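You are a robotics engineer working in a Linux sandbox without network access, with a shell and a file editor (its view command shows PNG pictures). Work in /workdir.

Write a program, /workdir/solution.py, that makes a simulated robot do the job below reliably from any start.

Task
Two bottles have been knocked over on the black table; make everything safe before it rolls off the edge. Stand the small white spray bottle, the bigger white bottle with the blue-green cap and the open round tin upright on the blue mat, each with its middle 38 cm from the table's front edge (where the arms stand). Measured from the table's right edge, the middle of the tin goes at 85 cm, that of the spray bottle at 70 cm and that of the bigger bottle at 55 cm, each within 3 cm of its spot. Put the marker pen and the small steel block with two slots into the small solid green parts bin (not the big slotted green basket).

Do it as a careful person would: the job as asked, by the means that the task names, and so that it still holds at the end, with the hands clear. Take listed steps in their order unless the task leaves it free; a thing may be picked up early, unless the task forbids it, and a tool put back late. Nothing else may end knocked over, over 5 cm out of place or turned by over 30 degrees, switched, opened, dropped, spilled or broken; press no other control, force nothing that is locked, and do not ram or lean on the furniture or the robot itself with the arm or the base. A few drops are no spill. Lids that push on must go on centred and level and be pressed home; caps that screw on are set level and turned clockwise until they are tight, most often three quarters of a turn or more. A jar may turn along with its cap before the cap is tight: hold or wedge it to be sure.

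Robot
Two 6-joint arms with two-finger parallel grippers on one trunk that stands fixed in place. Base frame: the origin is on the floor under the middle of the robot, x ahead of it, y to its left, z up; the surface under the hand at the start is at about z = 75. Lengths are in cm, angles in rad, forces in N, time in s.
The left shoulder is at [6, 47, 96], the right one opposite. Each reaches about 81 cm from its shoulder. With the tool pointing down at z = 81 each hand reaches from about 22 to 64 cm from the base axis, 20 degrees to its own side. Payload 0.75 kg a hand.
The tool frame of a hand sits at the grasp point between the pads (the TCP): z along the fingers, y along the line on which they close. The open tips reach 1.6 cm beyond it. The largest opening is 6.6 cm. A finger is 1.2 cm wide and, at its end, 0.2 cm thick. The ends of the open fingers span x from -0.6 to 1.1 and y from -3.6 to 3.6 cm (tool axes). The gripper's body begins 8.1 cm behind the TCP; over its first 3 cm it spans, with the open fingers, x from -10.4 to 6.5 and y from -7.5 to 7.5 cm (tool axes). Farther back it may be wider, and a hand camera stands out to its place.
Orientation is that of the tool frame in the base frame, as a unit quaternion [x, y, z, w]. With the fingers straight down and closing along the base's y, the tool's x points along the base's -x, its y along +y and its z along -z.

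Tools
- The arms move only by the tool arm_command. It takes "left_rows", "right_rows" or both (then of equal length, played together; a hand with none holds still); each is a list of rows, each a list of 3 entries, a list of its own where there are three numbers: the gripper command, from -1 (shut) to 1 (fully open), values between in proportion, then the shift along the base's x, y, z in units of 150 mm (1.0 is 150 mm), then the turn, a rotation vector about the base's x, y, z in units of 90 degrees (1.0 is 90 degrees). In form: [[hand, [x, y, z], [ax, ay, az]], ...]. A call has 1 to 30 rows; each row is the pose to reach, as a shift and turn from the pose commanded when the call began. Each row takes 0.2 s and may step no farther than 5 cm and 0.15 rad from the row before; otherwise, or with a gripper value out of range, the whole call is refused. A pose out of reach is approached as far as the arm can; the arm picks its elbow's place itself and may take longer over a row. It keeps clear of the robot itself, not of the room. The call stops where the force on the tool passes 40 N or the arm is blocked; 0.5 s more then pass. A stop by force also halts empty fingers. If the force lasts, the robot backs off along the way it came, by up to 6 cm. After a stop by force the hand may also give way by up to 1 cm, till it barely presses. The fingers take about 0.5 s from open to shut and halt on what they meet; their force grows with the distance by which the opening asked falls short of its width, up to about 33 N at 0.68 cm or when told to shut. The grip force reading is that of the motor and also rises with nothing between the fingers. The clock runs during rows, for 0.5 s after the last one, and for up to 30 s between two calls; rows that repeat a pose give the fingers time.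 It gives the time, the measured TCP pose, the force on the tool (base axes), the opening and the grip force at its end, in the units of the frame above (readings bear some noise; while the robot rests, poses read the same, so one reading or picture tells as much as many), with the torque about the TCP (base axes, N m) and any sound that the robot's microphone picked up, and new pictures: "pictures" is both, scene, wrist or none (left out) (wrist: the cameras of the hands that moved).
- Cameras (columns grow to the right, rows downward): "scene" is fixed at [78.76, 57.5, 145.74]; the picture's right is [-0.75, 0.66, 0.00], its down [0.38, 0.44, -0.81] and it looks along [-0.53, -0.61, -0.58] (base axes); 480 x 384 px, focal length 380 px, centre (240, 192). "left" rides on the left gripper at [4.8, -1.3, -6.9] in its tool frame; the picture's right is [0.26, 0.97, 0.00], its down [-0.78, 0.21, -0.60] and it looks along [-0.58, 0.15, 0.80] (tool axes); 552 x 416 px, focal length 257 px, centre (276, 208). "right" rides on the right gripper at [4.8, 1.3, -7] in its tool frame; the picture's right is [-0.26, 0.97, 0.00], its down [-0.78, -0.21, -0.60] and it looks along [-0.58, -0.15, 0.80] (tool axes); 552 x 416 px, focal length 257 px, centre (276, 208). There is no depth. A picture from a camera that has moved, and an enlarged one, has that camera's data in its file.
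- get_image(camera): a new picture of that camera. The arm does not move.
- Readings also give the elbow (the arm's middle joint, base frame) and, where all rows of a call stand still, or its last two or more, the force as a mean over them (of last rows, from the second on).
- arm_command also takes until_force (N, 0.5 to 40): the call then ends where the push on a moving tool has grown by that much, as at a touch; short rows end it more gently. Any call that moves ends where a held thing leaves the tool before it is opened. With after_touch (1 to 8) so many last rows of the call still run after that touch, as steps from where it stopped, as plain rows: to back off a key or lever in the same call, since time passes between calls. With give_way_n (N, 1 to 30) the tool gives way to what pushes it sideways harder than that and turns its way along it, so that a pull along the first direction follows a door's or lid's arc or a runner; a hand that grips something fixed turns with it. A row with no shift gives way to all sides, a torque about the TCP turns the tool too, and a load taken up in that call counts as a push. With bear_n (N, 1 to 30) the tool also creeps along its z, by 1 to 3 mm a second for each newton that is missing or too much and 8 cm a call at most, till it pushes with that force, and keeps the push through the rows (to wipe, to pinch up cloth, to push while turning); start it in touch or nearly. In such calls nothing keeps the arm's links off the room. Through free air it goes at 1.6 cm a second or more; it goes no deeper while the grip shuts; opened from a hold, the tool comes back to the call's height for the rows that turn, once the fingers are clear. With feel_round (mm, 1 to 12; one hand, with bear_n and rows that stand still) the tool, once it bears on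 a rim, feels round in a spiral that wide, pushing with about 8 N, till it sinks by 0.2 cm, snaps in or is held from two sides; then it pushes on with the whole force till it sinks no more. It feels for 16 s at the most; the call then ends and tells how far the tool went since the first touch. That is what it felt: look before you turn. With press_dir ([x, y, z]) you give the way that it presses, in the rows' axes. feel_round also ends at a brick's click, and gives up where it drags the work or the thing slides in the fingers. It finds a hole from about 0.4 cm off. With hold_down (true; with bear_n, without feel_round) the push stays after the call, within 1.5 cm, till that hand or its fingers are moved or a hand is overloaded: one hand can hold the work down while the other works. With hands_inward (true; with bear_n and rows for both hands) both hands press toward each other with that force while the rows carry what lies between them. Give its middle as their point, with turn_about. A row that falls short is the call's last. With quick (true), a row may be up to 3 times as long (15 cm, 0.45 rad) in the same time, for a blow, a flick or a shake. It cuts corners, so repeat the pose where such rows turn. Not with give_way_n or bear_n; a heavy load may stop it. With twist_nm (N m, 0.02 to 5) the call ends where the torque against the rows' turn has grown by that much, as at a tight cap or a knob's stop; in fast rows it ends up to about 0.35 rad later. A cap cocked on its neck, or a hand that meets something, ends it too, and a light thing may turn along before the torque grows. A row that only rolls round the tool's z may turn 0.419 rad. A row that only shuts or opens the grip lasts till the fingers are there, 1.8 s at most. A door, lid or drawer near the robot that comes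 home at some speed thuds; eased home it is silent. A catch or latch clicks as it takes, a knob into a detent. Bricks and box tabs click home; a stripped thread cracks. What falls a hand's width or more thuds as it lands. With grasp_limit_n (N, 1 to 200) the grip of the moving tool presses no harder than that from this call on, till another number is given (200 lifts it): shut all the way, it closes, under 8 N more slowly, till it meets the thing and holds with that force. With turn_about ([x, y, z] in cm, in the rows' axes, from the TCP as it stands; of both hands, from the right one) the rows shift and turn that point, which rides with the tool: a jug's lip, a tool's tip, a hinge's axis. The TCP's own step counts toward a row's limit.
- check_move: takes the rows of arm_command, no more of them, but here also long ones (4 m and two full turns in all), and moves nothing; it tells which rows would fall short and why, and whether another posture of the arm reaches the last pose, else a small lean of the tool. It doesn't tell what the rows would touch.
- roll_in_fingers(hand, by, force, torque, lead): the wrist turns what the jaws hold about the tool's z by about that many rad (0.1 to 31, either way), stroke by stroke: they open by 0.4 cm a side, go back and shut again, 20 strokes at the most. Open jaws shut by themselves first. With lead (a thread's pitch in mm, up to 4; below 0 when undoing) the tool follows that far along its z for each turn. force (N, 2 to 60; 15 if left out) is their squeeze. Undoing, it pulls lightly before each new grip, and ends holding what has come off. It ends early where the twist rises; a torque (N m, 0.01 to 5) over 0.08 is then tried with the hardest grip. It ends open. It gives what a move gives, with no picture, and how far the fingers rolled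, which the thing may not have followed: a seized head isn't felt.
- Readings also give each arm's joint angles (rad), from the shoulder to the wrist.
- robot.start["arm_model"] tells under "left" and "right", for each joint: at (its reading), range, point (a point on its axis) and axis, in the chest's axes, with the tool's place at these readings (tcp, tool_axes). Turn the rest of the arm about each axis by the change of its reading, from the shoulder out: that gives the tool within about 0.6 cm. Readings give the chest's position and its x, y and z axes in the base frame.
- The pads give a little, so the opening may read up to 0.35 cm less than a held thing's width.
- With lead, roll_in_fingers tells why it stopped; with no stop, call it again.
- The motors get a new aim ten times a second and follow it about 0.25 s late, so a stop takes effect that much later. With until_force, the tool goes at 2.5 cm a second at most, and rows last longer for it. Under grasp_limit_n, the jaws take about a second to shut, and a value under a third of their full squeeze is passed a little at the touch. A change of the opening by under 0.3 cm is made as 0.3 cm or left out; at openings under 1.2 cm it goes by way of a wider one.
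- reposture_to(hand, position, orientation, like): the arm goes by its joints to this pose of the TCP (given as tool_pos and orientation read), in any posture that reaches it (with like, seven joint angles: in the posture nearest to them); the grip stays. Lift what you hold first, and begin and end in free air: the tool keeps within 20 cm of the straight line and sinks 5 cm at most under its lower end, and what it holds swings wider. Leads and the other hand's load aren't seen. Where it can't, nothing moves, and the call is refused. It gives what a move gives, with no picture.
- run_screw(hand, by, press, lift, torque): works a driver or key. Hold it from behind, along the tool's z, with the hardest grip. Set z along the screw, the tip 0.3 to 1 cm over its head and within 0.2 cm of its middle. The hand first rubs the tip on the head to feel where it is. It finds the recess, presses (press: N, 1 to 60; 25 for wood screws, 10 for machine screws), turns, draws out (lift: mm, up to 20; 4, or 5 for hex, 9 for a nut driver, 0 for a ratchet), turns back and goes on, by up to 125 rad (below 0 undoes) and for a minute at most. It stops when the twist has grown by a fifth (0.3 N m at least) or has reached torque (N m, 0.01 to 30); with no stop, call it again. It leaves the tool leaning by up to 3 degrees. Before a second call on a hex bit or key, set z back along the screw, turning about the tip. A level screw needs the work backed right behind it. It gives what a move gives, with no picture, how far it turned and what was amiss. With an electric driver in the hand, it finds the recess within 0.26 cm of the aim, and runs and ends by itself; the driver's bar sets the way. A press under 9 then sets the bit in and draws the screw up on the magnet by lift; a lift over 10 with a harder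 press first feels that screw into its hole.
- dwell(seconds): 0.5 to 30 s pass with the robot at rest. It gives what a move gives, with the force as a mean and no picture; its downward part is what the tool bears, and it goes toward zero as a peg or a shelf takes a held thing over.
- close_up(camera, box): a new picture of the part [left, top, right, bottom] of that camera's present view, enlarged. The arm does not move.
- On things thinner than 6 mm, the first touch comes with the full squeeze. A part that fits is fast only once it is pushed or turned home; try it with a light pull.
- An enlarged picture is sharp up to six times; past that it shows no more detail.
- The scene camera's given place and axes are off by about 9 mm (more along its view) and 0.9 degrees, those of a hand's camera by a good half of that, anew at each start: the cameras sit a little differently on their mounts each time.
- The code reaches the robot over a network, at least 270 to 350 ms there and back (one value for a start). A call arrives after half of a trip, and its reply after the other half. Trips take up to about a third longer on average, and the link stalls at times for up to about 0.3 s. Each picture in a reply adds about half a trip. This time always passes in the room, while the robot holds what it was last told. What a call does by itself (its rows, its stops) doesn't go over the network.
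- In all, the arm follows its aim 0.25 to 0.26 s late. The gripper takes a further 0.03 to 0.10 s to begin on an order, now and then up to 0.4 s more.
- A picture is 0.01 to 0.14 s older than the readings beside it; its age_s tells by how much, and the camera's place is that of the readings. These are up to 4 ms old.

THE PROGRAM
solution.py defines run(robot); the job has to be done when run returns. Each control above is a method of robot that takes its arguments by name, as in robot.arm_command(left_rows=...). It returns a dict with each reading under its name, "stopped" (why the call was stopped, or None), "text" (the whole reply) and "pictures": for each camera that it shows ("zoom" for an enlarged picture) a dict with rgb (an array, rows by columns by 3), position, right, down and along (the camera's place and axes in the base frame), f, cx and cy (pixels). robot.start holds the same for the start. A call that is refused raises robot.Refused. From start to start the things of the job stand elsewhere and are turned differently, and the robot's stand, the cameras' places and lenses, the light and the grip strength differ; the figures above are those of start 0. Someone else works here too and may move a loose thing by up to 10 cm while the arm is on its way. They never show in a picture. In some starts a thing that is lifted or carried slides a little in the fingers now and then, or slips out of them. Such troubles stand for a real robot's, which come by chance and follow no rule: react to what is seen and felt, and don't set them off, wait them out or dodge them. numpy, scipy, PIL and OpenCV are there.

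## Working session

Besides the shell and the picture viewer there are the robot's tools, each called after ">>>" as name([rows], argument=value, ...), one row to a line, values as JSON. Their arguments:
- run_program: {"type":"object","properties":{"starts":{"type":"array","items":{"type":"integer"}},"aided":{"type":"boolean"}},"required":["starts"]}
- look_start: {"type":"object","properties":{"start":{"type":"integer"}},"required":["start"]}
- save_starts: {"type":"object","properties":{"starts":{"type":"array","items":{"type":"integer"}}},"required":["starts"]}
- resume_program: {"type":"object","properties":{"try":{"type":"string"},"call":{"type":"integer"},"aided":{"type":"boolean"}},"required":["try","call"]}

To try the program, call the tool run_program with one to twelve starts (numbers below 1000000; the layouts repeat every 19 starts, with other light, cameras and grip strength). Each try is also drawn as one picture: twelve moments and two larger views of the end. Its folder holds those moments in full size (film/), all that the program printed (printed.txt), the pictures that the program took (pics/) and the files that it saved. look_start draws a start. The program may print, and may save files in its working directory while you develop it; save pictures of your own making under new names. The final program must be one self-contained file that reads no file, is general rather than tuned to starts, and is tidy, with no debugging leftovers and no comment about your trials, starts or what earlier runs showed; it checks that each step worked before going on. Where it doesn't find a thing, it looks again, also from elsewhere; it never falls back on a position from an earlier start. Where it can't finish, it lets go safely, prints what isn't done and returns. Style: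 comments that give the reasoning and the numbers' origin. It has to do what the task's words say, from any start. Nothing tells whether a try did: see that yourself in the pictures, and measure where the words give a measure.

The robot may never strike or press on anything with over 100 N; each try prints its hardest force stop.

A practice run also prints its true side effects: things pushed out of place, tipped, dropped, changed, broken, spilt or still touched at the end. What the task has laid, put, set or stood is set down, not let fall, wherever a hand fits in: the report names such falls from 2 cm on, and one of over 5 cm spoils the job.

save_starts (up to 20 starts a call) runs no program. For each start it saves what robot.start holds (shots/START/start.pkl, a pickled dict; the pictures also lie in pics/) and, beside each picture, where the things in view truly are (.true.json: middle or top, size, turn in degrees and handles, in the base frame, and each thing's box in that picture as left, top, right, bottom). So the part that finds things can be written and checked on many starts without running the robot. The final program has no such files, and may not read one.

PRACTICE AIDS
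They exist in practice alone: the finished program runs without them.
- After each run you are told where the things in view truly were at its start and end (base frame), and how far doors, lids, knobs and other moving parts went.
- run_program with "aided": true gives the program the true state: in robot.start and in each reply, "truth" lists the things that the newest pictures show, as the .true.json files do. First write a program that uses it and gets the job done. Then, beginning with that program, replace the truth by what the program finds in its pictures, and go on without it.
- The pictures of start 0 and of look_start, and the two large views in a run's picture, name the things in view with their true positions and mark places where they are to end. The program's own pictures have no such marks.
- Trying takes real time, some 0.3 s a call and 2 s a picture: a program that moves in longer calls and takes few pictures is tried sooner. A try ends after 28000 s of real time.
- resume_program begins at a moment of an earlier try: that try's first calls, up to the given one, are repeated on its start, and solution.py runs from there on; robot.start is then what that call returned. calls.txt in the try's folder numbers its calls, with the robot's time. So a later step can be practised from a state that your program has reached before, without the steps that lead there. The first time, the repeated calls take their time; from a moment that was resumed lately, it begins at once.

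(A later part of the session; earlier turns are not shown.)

```bash
cd /workdir && grep -h -B1 -A2 "STOPPED.*left the tool" runs/0{17,18,19,20}*/dbg.txt | grep -v "TEXT\|^--" | cut -c1-150; ls runs/020_start107; grep -n "188\.\|440\." runs/020_start107/calls.txt | cut -c1-200
```

```text
 202.0       l 3 at [41.01 31.32 84.17] miss [-0.14  0.23 -0.53] gap 4.2 F [6.9, -1.9, -10.2] cmd [ 0.41 -0.15  1.6 ] way --+-++ L [0 0 0 0 0 0]
 204.4 STOPPED stopped in row 5 (left hand): the held thing left the tool; the commanded pose is now the measured one
 204.4       l 11 at [49.5  32.29 87.02] miss [0. 0. 0.] gap 2.55 F [1.5, 0.0, 0.3] cmd None way -+-+-+ L [0 0 0 0 0 0]
 328.1       r 2 at [ 30.27 -20.87  76.81] miss [-0.11 -0.12 -0.04] gap 3.94 F [-0.8, -0.1, 6.2] cmd [-0.03  0.03 -0.09] way ++++-+ L [-1  4  2 -4  4 
 330.4 STOPPED stopped in row 3 (right hand): the held thing left the tool; the commanded pose is now the measured one
 330.4       r 3 at [ 30.37 -20.69  80.58] miss [0. 0. 0.] gap 0.0 F [-0.4, 1.3, 1.1] cmd None way +---++ L [ -1 -11   0   6  -6   1]
 172.7       l 2 at [25.5   2.13 77.05] miss [-0.    0.13 -0.17] gap 4.06 F [-1.7, 2.9, 5.2] cmd [-0.01 -0.34  0.44] way ++++-- L [-2  1 -3  1  4  6]
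 174.8 STOPPED stopped in row 5 (left hand): the held thing left the tool; the commanded pose is now the measured one
 174.8       l 6 at [25.62  2.01 81.  ] miss [0. 0. 0.] gap 0.0 F [6.8, -8.5, 0.2] cmd None way +---++ L [-2 -8  0  1  0  0]
 185.4       r 3 at [ 43.59 -17.98  86.55] miss [-0.34 -0.12 -0.81] gap 5.38 F [13.8, 4.7, -11.2] cmd [0.18 0.29 2.45] way +-+-++ L [ 1 -3  8  0  0  0
 188.8 STOPPED stopped in row 10 (right hand): the held thing left the tool; the commanded pose is now the measured one
 188.8       r 11 at [ 60.18 -11.17  90.59] miss [0. 0. 0.] gap 2.61 F [-6.7, -1.0, 0.1] cmd None way ++-+-+ L [ 1 -6  9  8  0  0]
 435.6       r 7 at [31.21  0.29 80.21] miss [-0.07 -0.06 -0.23] gap 3.96 F [-3.6, -7.0, -5.6] cmd [0.36 0.9  2.29] way +--++- L [-1 -3 -3 -1  0  3]
 440.8 STOPPED stopped in row 17 (right hand): the held thing left the tool; the commanded pose is now the measured one
 440.8       r 17 at [ 33.73 -28.42  87.09] miss [0. 0. 0.] gap 0.0 F [3.5, 3.2, 1.0] cmd None way --+--+ L [ 3 -3 -4  3 -1 -2]
calls.txt
dbg.txt
film
film.png
log.pkl
pics
printed.txt
solution.py
values.pkl
96:96 188.8 s arm_command
256:256 440.8 s arm_command
```

View /workdir/runs/020_start107/film.png

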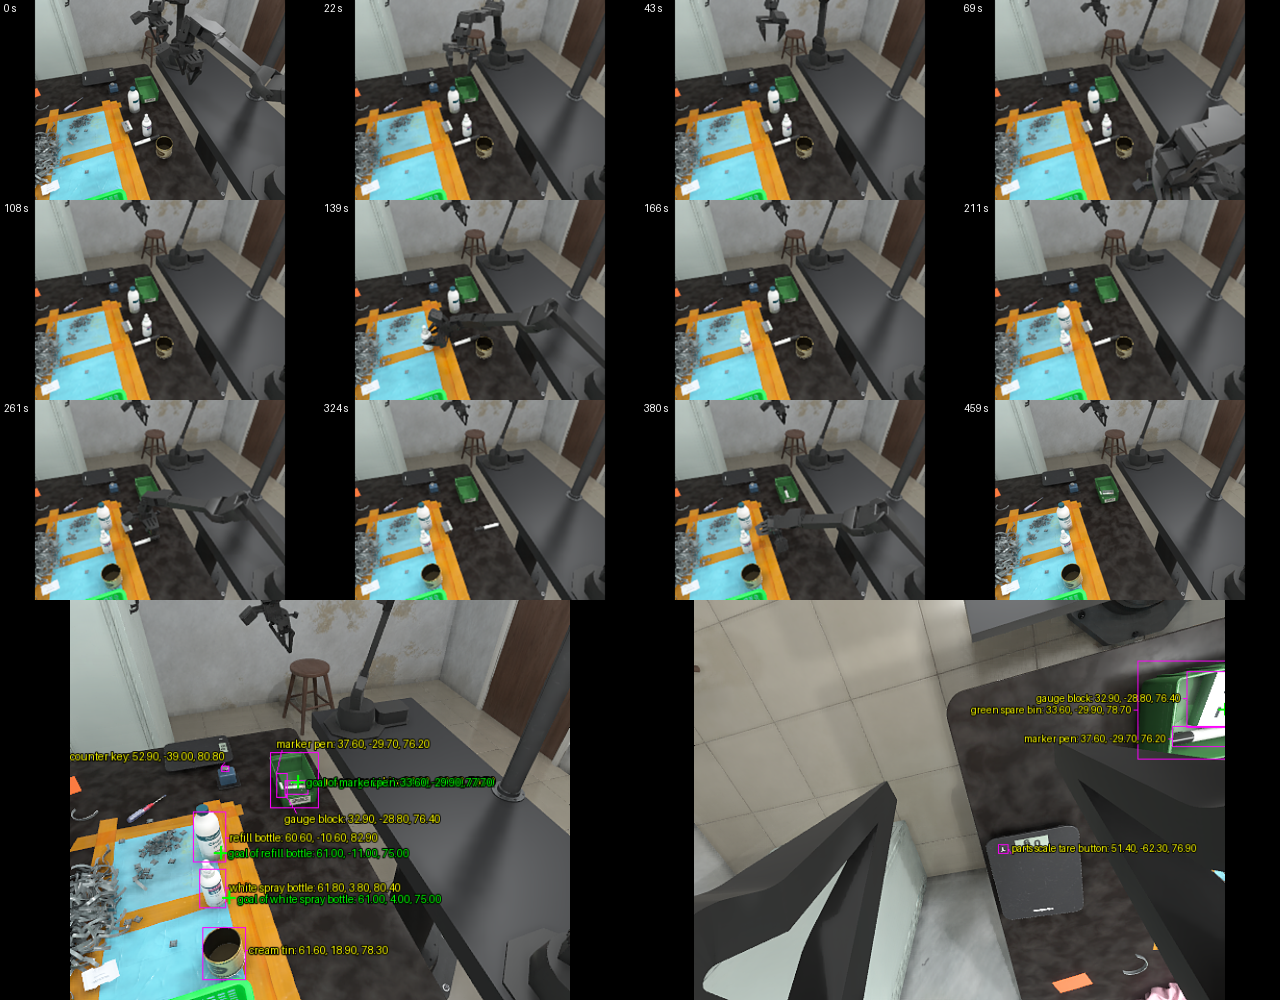

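```bash
cd /workdir && ls && wc -l src/*.py && nproc && sed -n 1,80p t23.py
```

```text
build.py
dev.py
dev_ba.py
dev_ba2.py
dev_cal.py
dev_collect1.py
dev_common.py
dev_fing.py
dev_fing2.py
dev_geo.py
dev_geo2.py
dev_hooks.py
dev_kin.py
dev_sheet.py
dev_survey.py
lint.py
pics
runs
shots
solution.py
src
src_before_tidy
src_old
start0
t1.py
t10.py
t11.py
t12.py
t13.py
t14.py
t15.py
t16.py
t17.py
t18.py
t19.py
t2.py
t20.py
t21.py
t22.py
t23.out
t23.py
t24.py
t25.py
t26.py
t3.py
t4.py
t5.py
t6.py
t7.py
t8.py
t9.py
view
    95 src/00_head.py
    93 src/10_kin.py
    50 src/15_body.py
    92 src/20_view.py
   171 src/30_cal.py
   183 src/40_shapes.py
   206 src/45_fit.py
    87 src/47_table.py
   179 src/50_arm.py
   353 src/60_plan.py
   171 src/70_eyes.py
   305 src/80_job.py
  1985 total
2
from dev import *
import multiprocessing as mp
class A:
    def __init__(s,m,h): s.model=m; s.hand=h
def world(s):
    t=alltruth(s); st=start(s); things={sh:Thing(sh,true_pose(sh,t)) for sh in ORDER+(BIN,)}; mat=np.array(t['blue mat']['top'][:2])
    for sh,dy in((REFILL,-11),(SPRAY,4),(TIN,19)): things[sh].spot=mat+[-3,dy]
    P=Planner({h:A(Kinematics(st,h),h) for h in HANDS},things)
    P.fixed+=[solid_around(cuboid(mat[0]+np.array([-15.3,-7.7]),mat[1]+np.array([-43.3,-35]),(75,82))),solid_around(cuboid(mat[0]+np.array([-5,30]),mat[1]+np.array([29,55]),(75,86.5)))]
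    P.table=Table(mat[0]-41,mat[1]-66,mat[1]+66)
    return P,things
def disturb(P,th,rng,kind):
    for _ in range(200):
        if kind=='move':
            a=rng.uniform(0,6.28); xy=th.pose[:2,3]+rng.uniform(6,10)*np.array([np.cos(a),np.sin(a)]); stance=th.stance(); yaw=np.radians(yaw_of(th.pose))+rng.normal(0,.05)
        else:
            g=P.goals(th)[0][:2,3]; xy=th.pose[:2,3]+rng.uniform(0,1)*(g-th.pose[:2,3])+rng.normal(0,4,2); stance=th.shape.stances[-1]; yaw=rng.uniform(0,6.28)
        pose=th.shape.resting(stance,*xy,yaw); pts=carry(pose,th.shape.points)
        if clearance(pts,P.obstacles(th))>(1.0 if kind=='move' else .2) and P.table.inside(pts).min()>0 and (length(xy-P.things[BIN].pose[:2,3])>7 or th.shape is BIN):
            th.pose=pose; return True
def one(seed):
    rng=np.random.default_rng(seed); s=seed%19; P,things=world(s); out=[]; t0=time.time()
    kind=('move','drop')[rng.integers(2)]; who=(ORDER+(BIN,))[rng.integers(6 if kind=='move' else 5)]; done=False
    if seed>=1000: kind='move'; who=(PEN,BLOCK,BLOCK,REFILL,SPRAY,TIN)[rng.integers(6)]
    when=rng.integers(ORDER.index(who)+1) if seed>=1000 else 9
    if seed==107: done=True; P,things=world(12); things[BLOCK].pose=BLOCK.resting('upright',56.9,-7.2,np.radians(-81)); things[SPRAY].pose=SPRAY.resting('upright',61.6,4.2); things[SPRAY].placed=True
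    last=None; worst=0
    for n in range(14):
        r=None
        if not done and (who is BIN or all(things[x].placed for x in ORDER[:min(when,ORDER.index(who))])):
            done=True; disturb(P,things[who],rng,kind); out.append(f'<{kind} {who.name[:6]} {things[who].pose[:2,3].round()} {yaw_of(things[who].pose):.0f}>')
        for sh in ORDER:
            if not things[sh].placed:
                r=P.next_move(things[sh])
                if r: break
                out.append('none:'+sh.name[:3])
        if not r: break
        o,p=r; p.grasp=np.linalg.inv(o.pose)@p.pick; into=p.stopover is None and o.spot is None; m=P.arms[p.hand].model; worst=max(worst,p.cost)
        try:
            home=Job.survey_posture(P.arms[p.hand],0)
            if last and last[0]!=p.hand: P.route(P.arms[last[0]].model,last[1],Job.survey_posture(P.arms[last[0]],0),OPEN)
            P.route(m,last[1] if last and last[0]==p.hand else home,m.motors(backed(p.pick,BACK)),OPEN)
            a,b=m.motors(shifted(p.pick,3.5*UP)),m.motors(shifted(p.place,P.place_lift(into)*UP))
            P.route(m,a,b,o.shape.width,o,carry(np.linalg.inv(p.grasp),o.shape.points))
        except Mishap: out.append('NOROUTE')
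        last=p.hand,m.motors(backed(p.place,BACK))
        o.pose=p.stopover if p.stopover is not None else P.goals(o)[0]; o.placed=into or o.spot is not None and length(o.pose[:2,3]-o.spot)<1 and o.stance()=='upright'
        out.append(o.shape.name[:3]+p.hand[0].upper()+'%.0f'%p.cost+('' if o.placed else '*'))
    ok=all(things[sh].placed for sh in ORDER) and 'NOROUTE' not in out
    return ok,worst,f'{seed} L{s} '+' '.join(out)+f' {time.time()-t0:.0f}s'
if __name__=='__main__':
    a,b=map(int,sys.argv[1:3]); bad=0
    with mp.Pool(2) as p:
        for ok,w,l in p.imap(one,range(a,b)):
            bad+=not ok
            if not ok or w>9 or b-a<5: print('OK  ' if ok else 'FAIL',l,flush=True)
    print('failed',bad,'of',b-a)
```

```bash
cd /workdir && cat src/80_job.py
```

```text
# ------------------------------------------------------------------------------------ the job
FROM_FRONT = 38.0  # the task's measures from the table's edges
FROM_RIGHT = {SPRAY: 70.0, REFILL: 55.0, TIN: 85.0}
ORDER = (SPRAY, REFILL, TIN, PEN, BLOCK)
# Poses of the right hand for looking over the table: x, y, z, heading, tilt and roll in degrees.
# They work every joint, which the calibration needs. The first is also where an idle arm waits.
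SURVEY = [(26, -62, 108, 0, -12, 0), (22, -24, 110, 10, -6, 0), (24, -6, 110, 20, 0, 0),
          (42, -8, 108, 45, 20, 135), (50, -8, 102, 75, 45, 110), (44, -46, 108, 0, 10, 160),
          (50, -25, 102, -10, 45, -110), (40, -30, 112, 25, 10, -70)]
SURVEY_SHIFTS = np.array([(0, 0, 0), (-2, -5, 3), (3, -2, -2)])  # each further tour looks from elsewhere


class Job:
    """Does the task step by step, always from what the newest pictures show."""

    def __init__(self, robot):
        self.rig = Rig(robot)
        self.calibration = Calibration(robot.start)
        self.arms = {hand: Arm(self.rig, hand, self.calibration.arms[hand]) for hand in HANDS}
        self.things = {shape: Thing(shape) for shape in ORDER + (BIN,)}
        self.planner = Planner(self.arms, self.things)
        self.eyes = Eyes(self.rig, self.calibration, self.planner)
        self.active = self.arms["left"]  # the arm that has to be parked before the other one moves
        self.held = self.grasp = None  # the thing in its fingers, and the tool's pose in that thing's frame
        self.tours = 0

    def run(self):
        # Five moves do the job; the rest is for detours and for trying again.
        for _ in range(30):
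            try:
                if not self.step():
                    break
            except TROUBLES as mishap:
                print(f"Trouble: {mishap}.")
                self.recover(mishap)
        self.finish()

    def step(self):
        """Do the next thing that is needed; False once there is none."""
        if self.planner.table is None:
            return self.survey()
        self.eyes.watch()
        for thing in self.things.values():
            while thing.pose is None and thing.searches < 3:
                self.locate(thing)
        for shape in ORDER:
            thing = self.things[shape]
            if thing.pose is not None and not thing.placed and thing.tries < 6 and self.planner.has_goal(thing):
                move = self.planner.next_move(thing)
                if move:
                    thing.tries += 1
                    self.move(*move)
                    return True
        # The last look is taken with the hands out of the way.
        parking = self.active is not None
        self.park()
        return parking

    def finish(self):
        """Leave the hands empty and clear, and tell how far the job got."""
        try:
            if self.held:
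                self.let_go()
            self.park()
        except TROUBLES as mishap:
            print(f"The hand could not be parked: {mishap}.")
        undone = [self.things[shape] for shape in ORDER if not self.things[shape].placed]
        for thing in undone:
            reason = "was not found" if thing.pose is None else "is not in its place"
            print(f"Not done: the {thing.shape.name} {reason}.")
        if not undone:
            print("All five things are in their places.")

    # ---- getting about
    @staticmethod
    def survey_posture(arm, index, shift=0):
        mirror, pose = MIRROR[arm.hand], np.array(SURVEY[index], float)
        attitude = tool_attitude(*np.radians(pose[3:]) * [mirror, 1, mirror])
        return arm.model.motors(frame(attitude, (pose[:3] + shift) * [1, mirror, 1]))

    def travel(self, arm, posture):
        """Take an arm to a posture by a free way. Only one arm is out at a time, so the two can't meet."""
        if self.active is not arm:
            self.park()
        self.active = arm
        load = self.held and carry(np.linalg.inv(self.grasp), self.held.shape.points)
        path = self.planner.route(arm.model, arm.q, posture, max(arm.gap, arm.opening), self.held, load)
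        arm.follow(path, 12.0 if self.held else 18.0)

    def park(self):
        if self.active:
            self.travel(self.active, self.survey_posture(self.active, 0))
            self.active = None

    # ---- finding the things
    def look_from(self, arm, postures):
        views = []
        for posture in postures:
            self.travel(arm, posture)
            if arm.opening < OPEN:
                arm.grip(OPEN)
            views.append(self.eyes.wrist(arm.hand))
        return views

    def tour(self):
        """Pictures of the whole table from both hands and from the fixed camera."""
        shift, views = SURVEY_SHIFTS[self.tours % len(SURVEY_SHIFTS)], []
        self.tours += 1
        for arm in (self.arms["right"], self.arms["left"]):
            views += self.look_from(arm, [self.survey_posture(arm, index, shift) for index in range(len(SURVEY))])
        self.park()
        return views + [self.eyes.scene(np.array([40, y, TABLE_Z + 3]), 62) for y in (-36, 0, 36)]

    def survey(self):
        """Calibrate, measure the table and find the things; False if it is no use trying again."""
        views = (self.rig.views(self.rig.robot.start) if self.tours == 0 else []) + self.tour()
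        table = self.planner.table = measure_table(views) if self.calibration.fit(views) else None
        if table is None:
            print("The pictures did not give the table's edges.")
            return self.tours < len(SURVEY_SHIFTS)
        for shape, distance in FROM_RIGHT.items():
            self.things[shape].spot = table.spot(FROM_FRONT, distance)
        self.eyes.find(list(self.things.values()), views)
        self.planner.fixed += find_clutter(views, table, self.things[BIN].pose)
        return True

    def locate(self, thing):
        """Look for a lost thing: from above the place where it was, and failing that all over the table."""
        thing.searches += 1
        if thing.hint is None or thing.searches > 1:
            self.eyes.find([each for each in self.things.values() if each.pose is None], self.tour())
            return
        # The nearer arm looks, with 15 cm allowed to the one that is out already.
        arm = min(self.arms.values(),
                  key=lambda each: length(each.model.shoulder - thing.hint) - 15 * (each is self.active))
        views = []
        for posture in self.planner.viewpoints(arm, thing.hint)[:3]:
            views += self.look_from(arm, [posture]) + [self.eyes.scene(thing.hint, 50)]
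            if len(views) > 2:
                self.eyes.find([thing], views, 22.0)  # a push of 10 cm, or a fall and a short roll
            if thing.pose is not None:
                return

    # ---- one move
    def move(self, thing, plan):
        arm = self.arms[plan.hand]
        if self.approach(arm, thing, plan):
            self.take(arm, thing)
            self.deliver(arm, thing, plan.stopover, plan.place)

    def approach(self, arm, thing, plan):
        """Bring the open fingers round a thing, looking at each stage; False if something has moved."""
        planned = thing.pose
        try:
            self.travel(arm, arm.model.motors(backed(plan.pick, BACK)))
            arm.grip(plan.opening)
            for stage, back in enumerate((BACK, 6.0, 3.0, 0.0)):
                if stage:
                    arm.straight(backed(thing.pose @ np.linalg.inv(planned) @ plan.pick, back))
                arm.settle()
                view = self.eyes.wrist(arm.hand)
                there = (self.eyes.check(thing, view, refine=True)
                         and (stage > 0 or self.eyes.check_all(view, but=thing)))
                # The plan's clearances allow for a correction of about a centimetre.
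                if not there or length(thing.pose[:3, 3] - planned[:3, 3]) > 1.2:
                    arm.straight(backed(arm.pose, BACK - back))
                    return False
        except Mishap:
            self.planner.shunned.append(plan.pick)
            thing.lose()
            raise
        return True

    def take(self, arm, thing):
        """Shut the fingers on a thing and lift it."""
        # As they shut, the fingers turn its length square to them and centre it; the tin is held by its wall.
        grasp = np.linalg.inv(thing.pose) @ arm.pose
        closing = grasp[:3, 1] * ([1, 1, 0] if thing.shape.round else [0, 1, 1])
        closing /= length(closing)
        squared = Rotation.from_rotvec(np.cross(grasp[:3, 1], closing)).as_matrix() @ grasp[:3, :3]
        self.grasp = frame(squared, grasp[:3, 3] - closing @ grasp[:3, 3] * (thing.shape is not TIN) * closing)
        self.held, thing.placed = thing, False
        arm.grip(0.0)
        self.check_hold(arm)
        arm.straight(shifted(arm.pose, Planner.PICK_LIFT * UP))
        self.check_hold(arm)

    def check_hold(self, arm):
        """Make sure by the fingers' gap that the thing is still held, and move its pose along."""
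        if not arm.holds(self.held.shape):
            raise Dropped(f"the fingers are {arm.gap:.1f} cm apart, which does not fit the {self.held.shape.name}")
        self.held.pose = arm.pose @ np.linalg.inv(self.grasp)

    def deliver(self, arm, thing, wish, place=None):
        """Take the held thing to the pose wished (None for its goal), set it down and look at it."""
        shape, bin_ = thing.shape, self.things[BIN]
        into_bin = wish is None and thing.spot is None
        for _ in range(4):
            if place is None:
                _, place, into_bin = self.planner.onward(arm, thing, [self.grasp], wish)
            above = shifted(place, Planner.place_lift(into_bin) * UP)
            self.travel(arm, arm.model.motors(above))
            arm.settle()
            self.check_hold(arm)
            views = [self.eyes.wrist(arm.hand), self.eyes.scene(place[:3, 3], 45)]
            thing.pose = self.eyes.in_hand(arm, thing, views)
            grasps = [np.linalg.inv(thing.pose) @ arm.pose, self.grasp]
            if into_bin:
                self.eyes.check(bin_, views[0], refine=True)
            if not self.eyes.check_all(views[1], but=thing) or bin_.pose is None:
                self.eyes.find([each for each in self.things.values() if each.pose is None], views, 15.0)
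            # What the pictures showed gives a better place; a small correction is made on the way down.
            first = place
            self.grasp, place, into_bin = self.planner.onward(arm, thing, grasps, wish)
            if length(place[:3, 3] - first[:3, 3]) < 1.5 and length(turn_between(first, place)) < 0.15:
                break
        else:
            raise Mishap(f"the {shape.name} keeps shifting")
        self.lower(arm, place, into_bin)
        arm.grip(Planner.release_gap(shape, into_bin))
        self.held = None
        arm.straight(backed(arm.pose, BACK))
        self.inspect(arm, thing, into_bin)

    def lower(self, arm, place, into_bin):
        """Bring the held thing down to its place till it rests."""
        arm.straight(shifted(place, Planner.place_lift(into_bin) * UP))
        if into_bin:
            # Just inside the rim, make sure that the way is free and the bin still there.
            arm.straight(shifted(place, (BIN.height - 2) * UP))
            arm.settle(0.3, 1.0)
            if not self.eyes.check(self.things[BIN], self.eyes.wrist(arm.hand)):
                raise Mishap("the bin has been moved")
        # The block may meet the pen, 1.8 cm above the bin's floor.
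        doubt = 3.0 if into_bin and self.held.shape is BLOCK else 1.2
        arm.straight(shifted(place, doubt * UP))
        if arm.miss()[2] > 0.9:
            raise Mishap(f"the {self.held.shape.name} met something on its way down")
        rests = arm.touch_down(doubt + 2.5)
        self.check_hold(arm)
        if not rests:
            raise Mishap(f"the {self.held.shape.name} met no support")

    def inspect(self, arm, thing, into_bin):
        """See how a thing has come to rest; if that does not show, it is lost and will be looked for."""
        view, released = self.eyes.wrist(arm.hand), thing.pose
        if into_bin:
            thing.lose()
            self.eyes.find_in_bin(thing, [view], Eyes.SURE)
            return
        heading = released[:3, 2 if thing.stance() == "lying" else 0]
        thing.pose = thing.shape.resting(thing.stance(), *released[:2, 3], np.arctan2(heading[1], heading[0]))
        if self.eyes.check(thing, view, refine=True):
            self.eyes.note(thing, thing.pose)

    # ---- when something goes wrong
    def recover(self, mishap):
        """Come back to empty fingers in free air."""
        arm, thing = self.active, self.held
        try:
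            if thing and not isinstance(mishap, Dropped) and arm.holds(thing.shape):
                self.put_aside(arm, thing)
            elif thing:
                self.release(arm)
            elif arm and arm.pose[2, 3] < TABLE_Z + 20:
                arm.straight(backed(arm.pose, BACK))
        except TROUBLES as further:
            print(f"More trouble: {further}.")
            if self.held:
                self.finish_holding(further)

    def put_aside(self, arm, thing):
        """Lift the held thing clear of what it met and set it down at a free place."""
        in_bin = self.eyes.in_bin(arm.pose[:3, 3])
        arm.straight(shifted(arm.pose, Planner.place_lift(in_bin) * UP))
        self.check_hold(arm)
        self.deliver(arm, thing, next(self.planner.stopovers(thing), None))

    def finish_holding(self, mishap):
        """Get rid of a thing that could not be put aside either."""
        try:
            if isinstance(mishap, Dropped):
                self.release(self.active)
            else:
                self.let_go()
        except TROUBLES as further:
            print(f"The hand is stuck: {further}.")

    def let_go(self):
        """As a last resort, lower the held thing right where it is till it rests, and let go."""
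        arm = self.active
        arm.straight(shifted(arm.pose, -0.7 * UP))
        arm.touch_down(arm.pose[2, 3] - TABLE_Z)
        self.release(arm)

    def release(self, arm):
        """Open the fingers and withdraw; the thing may have fallen or rolled, so it has to be looked for."""
        thing, self.held = self.held, None
        thing.lose(arm.pose[:3, 3])
        arm.grip(Planner.release_gap(thing.shape, self.eyes.in_bin(arm.pose[:3, 3])))
        arm.straight(backed(arm.pose, BACK))


def run(robot):
    Job(robot).run()
```

```bash
cd /workdir && (time OMP_NUM_THREADS=1 timeout 560 python t23.py 1000 1060) 2>&1 | tail -30
```

```text
failed 0 of 60

real	2m26.276s
user	4m29.390s
sys	0m15.323s
```

```bash
cd /workdir && cat src/00_head.py src/60_plan.py
```

```text
"""Stand two bottles and a tin on their spots and put a pen and a block into the parts bin.

The program first photographs the table from a ring of poses. The table's own texture ties the
pictures together, which calibrates both arms and all cameras. It then measures the table's edges,
fits a shape model of each thing to the pictures, and moves the things one by one: plan a grasp
that is free of collisions, look again from close by, grip, carry, set down by touch, and check.
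Lengths are in cm, angles in rad and forces in N; places are in the robot's base frame.
"""
import functools
import itertools
from dataclasses import dataclass, field, replace
from typing import NamedTuple

import cv2
import numpy as np
from scipy import ndimage
from scipy.spatial.transform import Rotation

TABLE_Z = 75.0  # from the robot's description; the calibration takes the table top as this plane
UP = np.array([0.0, 0.0, 1.0])
HANDS = ("left", "right")
MIRROR = {"right": 1.0, "left": -1.0}  # the left arm is the right one mirrored in y


class Mishap(Exception):
    """A step did not come out as planned."""


class Dropped(Mishap):
    """The held thing has left the fingers."""


# A picture that gives a fit no hold ends in one of the latter two; that must not leave a thing in the air either.
TROUBLES = (Mishap, ValueError, cv2.error)


# ---------------------------------------------------------------------------------- geometry
def turn_z(angle):
    """Rotation matrices about z, for one angle or an array of them."""
    c, s = np.cos(angle), np.sin(angle)
    out = np.zeros(np.shape(angle) + (3, 3))
    out[..., 0, 0], out[..., 0, 1], out[..., 1, 0], out[..., 1, 1], out[..., 2, 2] = c, -s, s, c, 1
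    return out


def turn_y(angle):
    """Rotation matrices about y, for one angle or an array of them."""
    c, s = np.cos(angle), np.sin(angle)
    out = np.zeros(np.shape(angle) + (3, 3))
    out[..., 0, 0], out[..., 0, 2], out[..., 2, 0], out[..., 2, 2], out[..., 1, 1] = c, s, -s, c, 1
    return out


def frame(rotation, place):
    """4 x 4 poses from rotations and places (both may be arrays of them)."""
    place = np.asarray(place, float)
    out = np.zeros(np.broadcast_shapes(rotation.shape[:-2], place.shape[:-1]) + (4, 4))
    out[..., :3, :3], out[..., :3, 3], out[..., 3, 3] = rotation, place, 1
    return out


def nudge(six):
    """The pose that shifts by the first three numbers and turns by the last three."""
    return frame(cv2.Rodrigues(np.array(six[3:], float))[0], six[:3])


def shifted(pose, by):
    """Poses moved by a vector given in the base's axes."""
    return frame(pose[..., :3, :3], pose[..., :3, 3] + by)


def carry(pose, points):
    """Points (n x 3) given in a pose's frame, in the outer frame; poses may be stacked."""
    return points @ np.swapaxes(pose[..., :3, :3], -1, -2) + pose[..., None, :3, 3]


def turn_between(start, end):
    """Rotation vector, in the base's axes, that leads from one pose's attitude to another's."""
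    return Rotation.from_matrix(end[:3, :3] @ start[:3, :3].T).as_rotvec()


def tool_attitude(heading, tilt, roll=0.0):
    """Fingers down, leaned by `tilt` toward `heading`, then rolled about their own axis."""
    return turn_z(heading) @ turn_y(np.pi - np.asarray(tilt)) @ turn_z(roll)


def length(vectors):
    return np.linalg.norm(vectors, axis=-1)


def ramp(value, zero, one):
    """Goes evenly from 0 to 1 as the value goes from `zero` to `one`."""
    return np.clip((value - zero) / (one - zero), 0, 1)


# ----------------------------------------------------------------------------------- planning
BACK = 9.0  # the hand looks at a thing from this far back, and withdraws as far after letting go
PALM_POINTS = np.concatenate([skin(solid, 2.0) for solid in PALM])


@functools.lru_cache
def finger_points(gap):
    wedges, roots = fingers(gap)[::2], fingers(gap)[1::2]
    return np.concatenate([skin(solid, 0.9)[::2] for solid in wedges]
                          + [solid.reshape(-1, 3) for solid in wedges + roots])


def backed(pose, by):
    """Tool poses drawn back along the fingers."""
    return shifted(pose, -by * pose[..., :3, 2])


def clearance(points, solids):
    """Least distance from the solids for each set of points (..., n, 3)."""
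    least = np.full(points.shape[:-2], 99.0)
    low, high = points.min(-2), points.max(-2)
    for solid in solids:
        near = solid.distance((low + high) / 2) < length(high - low) / 2 + 3
        least[near] = np.minimum(least[near], solid.distance(points[near]).min(-1))
    return least


def forearm_clearance(elbow, wrist, solids):
    return clearance(np.linspace(elbow, wrist, 8, axis=1), solids) - LINK_RADIUS


def over_table(points):
    return points[..., 2].min(-1) - TABLE_Z


def tightness(room, least, wanted):
    """A cost that starts where there is less room than wanted and bars less than the least."""
    return np.where(room < least, np.inf, 3 * np.clip((wanted - room) / (wanted - least), 0, 1) ** 2)


class Options(NamedTuple):
    """Tool poses at a thing, a column for each grasp, with their joint angles, openings and costs."""
    poses: np.ndarray
    q: np.ndarray
    opening: np.ndarray
    cost: np.ndarray  # infinite where a pose can't be taken

    @classmethod
    def join(cls, several):
        return cls(*map(np.concatenate, zip(*several)))


def possible(options):
    """Whether any hand can take any of its options."""
    return any(np.isfinite(each.cost).any() for each in options.values())


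@dataclass
class Plan:
    """One move of a thing."""
    hand: str
    opening: float
    pick: np.ndarray  # tool poses
    place: np.ndarray
    cost: float
    stopover: np.ndarray = None  # the thing's next pose, unless it goes straight to its goal


class Planner:
    """Chooses hand, grasp and way so that nothing but the thing itself is touched."""

    PICK_LIFT = 3.5  # clears the pen and the block, and keeps a fall short
    EASY, HARD = 4.0, 7.0  # costs up to which a move is taken at once, and from which room is made first

    def __init__(self, arms, things):
        self.arms, self.things = arms, things
        self.fixed = [solid_around(PLATE)]
        self.table = None
        self.shunned = []  # tool poses on the way to which the hand met something

    def obstacles(self, *but):
        """All that is in the way; what lies in the bin is not, as the next thing is laid on it."""
        known = [thing for thing in self.things.values()
                 if thing.pose is not None and not (thing.placed and thing.spot is None)]
        return self.fixed + [solid for thing in known if thing not in but for solid in thing.solids()]

    @staticmethod
    def place_lift(into_bin):
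        return BIN.height + 2.0 if into_bin else 3.0

    @staticmethod
    def alike(shape, pose):
        """Poses in which a thing fills the same room, and their cost; lying ones keep their x about downward."""
        if pose[2, 2] > 0.7:
            spins = np.arange(0, 360, 15 if shape.round else 180)
        else:
            spins = np.arange(-30, 31, 10)
        poses = pose @ frame(turn_z(np.radians(spins)), np.zeros(3))
        return poses, 0.04 * np.abs(spins) * (pose[2, 2] <= 0.7)

    def has_goal(self, thing):
        return thing.spot is not None or self.things[BIN].pose is not None

    def goals(self, thing):
        """The poses that would complete a thing's task."""
        shape = thing.shape
        if thing.spot is not None:
            return [shape.resting("upright", *thing.spot)]
        # Only lengthwise does the pen fit in, and only crosswise does the hand fit round the block.
        # Both go a little toward the bin's front, away from the ledge.
        bin_ = self.things[BIN].pose
        yaw = np.arctan2(bin_[1, 0], bin_[0, 0])
        if shape is PEN:
            layouts = [(-0.4, -np.pi / 2), (-0.4, np.pi / 2)]
        else:
            layouts = [(-1.2, 0.0), (-0.4, 0.0), (0.4, 0.0)]
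        return [shifted(shape.resting(shape.stances[0], *(bin_[:2, 3] + along * bin_[:2, 1]), yaw + turn),
                        BIN_FLOOR * UP) for along, turn in layouts]

    @staticmethod
    def release_gap(shape, into_bin):
        """The opening for letting go; between the bin's walls there is room for little."""
        return min(shape.width + (0.8 if into_bin else 2.2), OPEN)

    @staticmethod
    def _rate(model, poses, cost, gap, lift, solids, own):
        """Add to the cost of tool poses at a resting thing what reach and room there are; `own` is that thing."""
        stations = np.stack([poses, backed(poses, BACK), shifted(poses, lift * UP)])
        q = model.motors(stations)
        # A large swing of a wrist joint on so short a way means passing a straight wrist.
        cost = (cost + tightness(model.room(q).min(0), 0.03, 0.25)
                + tightness(-np.abs(q - q[0]).max((0, -1)), -1.0, -0.5)
                + tightness(over_table(carry(poses, np.reshape(fingers(gap), (-1, 3)))), 0.1, 0.2))
        fit = np.isfinite(cost)
        if fit.any():
            tips, palm = carry(poses[fit], finger_points(gap)), carry(stations[:, fit], PALM_POINTS)
            forearm = forearm_clearance(*model.chain(q[0, fit])[:2], solids)
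            # The fingertips are placed to a few millimetres, the palm, 8 cm behind them, to about one centimetre.
            cost[fit] += (tightness(clearance(tips, solids), 0.15, 0.9)
                          + tightness(np.minimum(over_table(palm[0]), forearm), 0.8, 2.0)
                          + tightness(clearance(palm, solids).min(0), 0.6, 2.0)
                          + tightness(clearance(palm[0], own), 0.7, 1.6))
        return Options(poses, q[0], np.full(cost.shape, gap), cost)

    def picks(self, thing, pose, ignore):
        """For each hand, its options for taking a thing up from this pose."""
        shape, solids, own = thing.shape, self.obstacles(thing, *ignore), Thing(thing.shape, pose).solids()
        turns, extra = self.alike(shape, pose)
        poses = turns[:, None] @ shape.grasps
        cost = extra[:, None] + shape.grasp_costs
        for failed in self.shunned:
            cost += 3.0 * (length(carry(poses, PALM_POINTS[::40]) - carry(failed, PALM_POINTS[::40])).max(-1) < 6)

        def rated(*variants):
            return {hand: Options.join(self._rate(arm.model, each, cost + more, min(shape.width + play, OPEN),
                                                  self.PICK_LIFT, solids, own) for each, play, more in variants)
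                    for hand, arm in self.arms.items()}

        # A centimetre of play on each side is the rule, and half of it will do in a tight place.
        options = rated((poses, 2.2, 0.0), (poses, 1.1, 1.5))
        if thing.spot is None and not possible(options):
            # Coming askew brings a slanted hand's wrist up to 4 cm closer. The shutting fingers turn the thing square.
            options = rated(*[(frame(turn_z(skew) @ poses[..., :3, :3], poses[..., :3, 3]), 2.6, 2.0 + 8 * abs(skew))
                              for skew in (-0.26, -0.13, 0.13, 0.26)])
        return options

    def _place_options(self, model, thing, targets, grasps, into_bin, ignore):
        shape, solids, options = thing.shape, self.obstacles(thing, *ignore), []
        for target in targets:
            turns, extra = self.alike(shape, target)
            raised = carry(shifted(target, np.outer([1, 3, 5], UP)), shape.points)
            cost = extra[:, None] + tightness(clearance(raised, solids).min(), 0.2, 1.0)
            options.append(self._rate(model, turns[:, None] @ grasps, cost, self.release_gap(shape, into_bin),
                                      self.place_lift(into_bin), solids, Thing(shape, target).solids()))
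        return Options.join(options)

    def places(self, thing, targets, into_bin, ignore):
        """For each hand, its options for setting a thing down at one of the target poses."""
        return {hand: self._place_options(arm.model, thing, targets, thing.shape.grasps, into_bin, ignore)
                for hand, arm in self.arms.items()}

    @staticmethod
    def pair(picks, places):
        """The best move from one of the picks to one of the places with the same hand and grasp, or None."""
        plans = []
        for hand in HANDS:
            pick, place = picks[hand], places[hand]
            total = pick.cost[:, None] + place.cost + 0.25 * np.abs(pick.q[:, None] - place.q).sum(-1)
            a, b, grasp = np.unravel_index(total.argmin(), total.shape)
            if np.isfinite(total.min()):
                plans.append(Plan(hand, pick.opening[a, grasp], pick.poses[a, grasp], place.poses[b, grasp],
                                  total.min()))
        return min(plans, key=lambda plan: plan.cost, default=None)

    def onward(self, arm, thing, grasps, wish):
        """Where to set down a held thing: as wished (None for its goal), else at any free place.

        It goes by the first of the grasps that allows any, and gives that grasp, the tool's pose and
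        whether this is in the bin.
        """
        choices = [([wish], False)] if wish is not None else []
        if wish is None and self.has_goal(thing):
            choices = [(self.goals(thing), thing.spot is None)]
        choices += [([pose], False) for pose in self.stopovers(thing)]
        # If the fingertips reach lower than the thing, they will meet the table first, so it ends a little higher.
        for grasp, (targets, into_bin), higher in itertools.product(grasps, choices, (0.0, 0.5, 1.0)):
            targets = shifted(np.array(targets), higher * UP)
            options = self._place_options(arm.model, thing, targets, grasp[None], into_bin, ())
            best = (options.cost + 0.5 * np.abs(options.q - arm.q).sum(-1)).argmin()
            if np.isfinite(options.cost[best, 0]):
                return grasp, options.poses[best, 0], into_bin
        raise Mishap(f"there is no place to set the {thing.shape.name} down")

    def free_spots(self, thing, keep_off=()):
        """Places to put a thing down for a while, the roomiest within both hands' reach first."""
        # They keep 8 cm from the front edge and the plate, and off the right end, where the scale lies.
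        spots = np.array([(x, y, TABLE_Z + 3) for x in np.arange(max(self.table.front + 8, 26), 50, 3)
                          for y in np.arange(self.table.right + 24, self.table.left - 12, 3)])
        room = np.min([solid.distance(spots) for solid in self.obstacles(thing)], 0)
        for other in [each.spot for each in self.things.values() if each.spot is not None] + list(keep_off):
            room = np.minimum(room, length(spots[:, :2] - other) - 5)
        for other in self.things.values():
            if other.pose is None and other.hint is not None:
                room = np.minimum(room, length(spots - other.hint) - 10)  # it may have been moved that far
        reach = np.max([length(spots[:, :2] - arm.model.shoulder[:2]) for arm in self.arms.values()], 0)
        cost = tightness(room, 5.0, 11.0) + 0.2 * np.maximum(reach - 52, 0) + 0.01 * length(spots - thing.pose[:3, 3])
        chosen = []
        for index in np.argsort(cost)[:np.isfinite(cost).sum()]:
            if all(length(spots[index, :2] - other) > 5 for other in chosen):
                chosen.append(spots[index, :2])
        return chosen[:6]

    def stopovers(self, thing, keep_off=()):
        """Poses for a thing on those places."""
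        shape = thing.shape
        for spot, stance in itertools.product(self.free_spots(thing, keep_off), shape.stances):
            for quarter in range(1 if shape.round and stance == "upright" else 4):
                yield shape.resting(stance, *spot, quarter * np.pi / 2)

    def toward_goal(self, thing, ignore=(), keep_off=None):
        """The next move of a thing toward its goal, or None; a hard move is split in two by a stopover.

        With `keep_off`, the thing is to go to a stopover in any case, and one away from those places.
        """
        picks = self.picks(thing, thing.pose, ignore)
        if not possible(picks):
            return None
        goals = self.places(thing, self.goals(thing), thing.spot is None, ignore)
        plan = None if keep_off else self.pair(picks, goals)
        if plan and plan.cost <= self.EASY or not possible(goals):
            return plan
        detour, unavoidable = None, min(each.cost.min() for each in picks.values())
        for stopover in self.stopovers(thing, keep_off or ()):
            first = self.pair(picks, self.places(thing, [stopover], False, ignore))
            if first and (detour is None or first.cost < detour.cost):
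                second = self.pair(self.picks(thing, stopover, ignore), goals)
                if second and (detour is None or first.cost + second.cost < detour.cost):
                    detour = replace(first, cost=first.cost + second.cost, stopover=stopover)
            if detour and detour.cost < unavoidable + self.EASY:
                break
        return detour if detour and (plan is None or detour.cost + 1.5 < plan.cost) else plan

    def next_move(self, thing):
        """The thing to move now and how: this one, or another that has to go first; or None."""
        ends = [thing.pose[:2, 3], self.goals(thing)[0][:2, 3]]
        # Only what is within about a hand's length (18 cm) of either end can be in the way.
        others = [other for other in self.things.values()
                  if other is not thing and other.shape is not BIN and other.pose is not None
                  and self.has_goal(other) and length(other.pose[:2, 3] - ends).min() < 18]
        plan = self.toward_goal(thing)
        for other in sorted(others, key=lambda other: other.placed):
            if self._blocks(other, thing, plan) or self._would_trap(thing, other):
                # The pen and the block keep their turn, so they are only put aside.
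                aside = other.spot is None or other.placed
                away = self.toward_goal(other, keep_off=ends if aside else None)
                if away:
                    return other, away
        return plan and (thing, plan)

    def _blocks(self, other, thing, plan):
        """Whether a thing would be much easier to move with the other one out of the way."""
        if plan and (plan.cost < self.HARD or other.placed) or other.placed and other.spot is None:
            return False
        eased = self.toward_goal(thing, ignore=[other])
        return bool(eased) and (plan is None or eased.cost + 3 < plan.cost)

    def _would_trap(self, thing, other):
        """Whether the thing, once on its spot, would stand in the way of fetching the other one."""
        if thing.spot is None or other.placed or other.spot is not None or length(other.pose[:2, 3] - thing.spot) > 18:
            return False
        now, thing.pose = thing.pose, self.goals(thing)[0]
        trapped = self._blocks(thing, other, self.toward_goal(other))
        thing.pose = now
        return trapped

    @staticmethod
    def viewpoints(arm, point):
        """Postures from which the hand's camera looks at a point from different sides, the nearest first."""
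        grid = np.array(list(itertools.product(range(0, 360, 30), (0, 15, 30))))
        outward = np.arctan2(*(point - arm.model.shoulder)[1::-1])
        attitudes = tool_attitude(outward, np.radians(grid[:, 1]), np.radians(grid[:, 0]))
        # The point then lies 25 cm ahead of the TCP, in the part of the picture that the fingers leave free.
        poses = frame(attitudes, np.append(point[:2], TABLE_Z + 2) - attitudes @ [-5.0, 0, 25.0])
        q = arm.model.motors(poses)
        fit = (arm.model.room(q) > 0.1) & (poses[:, 2, 3] > TABLE_Z + 21)
        q, eyes = q[fit], carry(poses[fit], np.array([[4.8, 0, -7.0]]))[:, 0]
        chosen = []
        for index in np.argsort(np.abs(q - arm.q).sum(1)):
            if all(length(eyes[index] - eyes[other]) > 10 for other in chosen):
                chosen.append(index)
        return q[chosen]

    @staticmethod
    def _ways(model, ends, lifts):
        """Joint paths that rise from one posture, cross over and come down to the other."""
        # Leaning the shoulder back lifts the hand in any posture; straight up is better between things.
        raised = [ends - np.outer(lifts / model.reach(ends), np.eye(6)[1])]
        upright = model.motors(shifted(model.true_tool(ends), np.outer(lifts, UP)))
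        fit = (model.room(upright) > 0) & (np.abs(upright - ends).max(1) < 0.6) & (lifts > 0)
        if fit.any():
            raised.append(np.where(fit[:, None], upright, raised[0]))
        # The bracket sticks out far, so it may help to roll the hand late or early.
        for (first, last), roll_span in itertools.product(raised, ((0, 1), (0.5, 1), (0, 0.5))):
            legs = [np.linspace(a, b, int(np.abs(b - a) @ model.LEVERS / 2) + 2)
                    for a, b in ((ends[0], first), (first, last), (last, ends[1]))]
            legs[1][:, 5] = np.interp(np.linspace(0, 1, len(legs[1])), roll_span, (first[5], last[5]))
            yield np.concatenate(legs)

    def route(self, model, start, end, gap, held=None, load=None):
        """The lowest way between two postures that clears everything; `load` is in the tool's frame."""
        solids, ends, tried = self.obstacles(held), np.array([start, end]), []
        body = np.concatenate([finger_points(gap), PALM_POINTS] + ([] if load is None else [load]))
        heights = over_table(carry(model.true_tool(ends), body))
        # While a thing's place is unknown, the way has to pass over the tallest of them (16 cm).
        unknown = any(thing.pose is None and thing is not held for thing in self.things.values())
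        for level in ([] if unknown else [0, 6, 9, 11.5, 15]) + [20, 25, 32]:
            for path in self._ways(model, ends, np.maximum(level - heights, 0)):
                elbow, wrist, tool, _ = model.chain(path + model.slack(path))
                points = carry(tool, body)
                room = np.minimum.reduce([clearance(points, solids), over_table(points),
                                          forearm_clearance(elbow, wrist, solids)])
                # The arm lags and cuts corners, so it keeps 2.5 cm away, except where it starts and ends.
                gone = np.append(0, np.cumsum(np.abs(np.diff(path, axis=0)) @ model.LEVERS))
                needed = np.minimum(np.minimum(room[0] + 0.05 * gone, room[-1] + 0.05 * (gone[-1] - gone)) - 0.2, 2.5)
                if (room >= needed).all():
                    return path
                # A tighter way will do if it comes no nearer to anything than a grasp does.
                if room.min() > min(room[0], room[-1], 0.8) - 0.3:
                    tried.append(((room - needed).min(), path))
        if not tried:
            raise Mishap("there is no free way for the arm")
        return max(tried, key=lambda each: each[0])[1]
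```

```bash
cd /workdir && (time OMP_NUM_THREADS=1 timeout 570 python t23.py 0 80) 2>&1 | tail -30
```

```text
FAIL 12 L12 sprL1 <drop bigger [63. -8.] 126> steR2* none:big tinL1 none:big marL4* none:big marR3 none:big steR1 none:big 5s
FAIL 26 L7 sprL1 bigR1 <drop tin [49. 23.] -67> none:tin marL3* none:tin marR2 none:tin steR1 none:tin 4s
FAIL 59 L2 sprL0 bigL0 <drop tin [54. 24.] 67> none:tin marL1* none:tin marR1 none:tin steR1 none:tin 5s
failed 3 of 80

real	2m54.329s
user	5m25.323s
sys	0m17.668s
```

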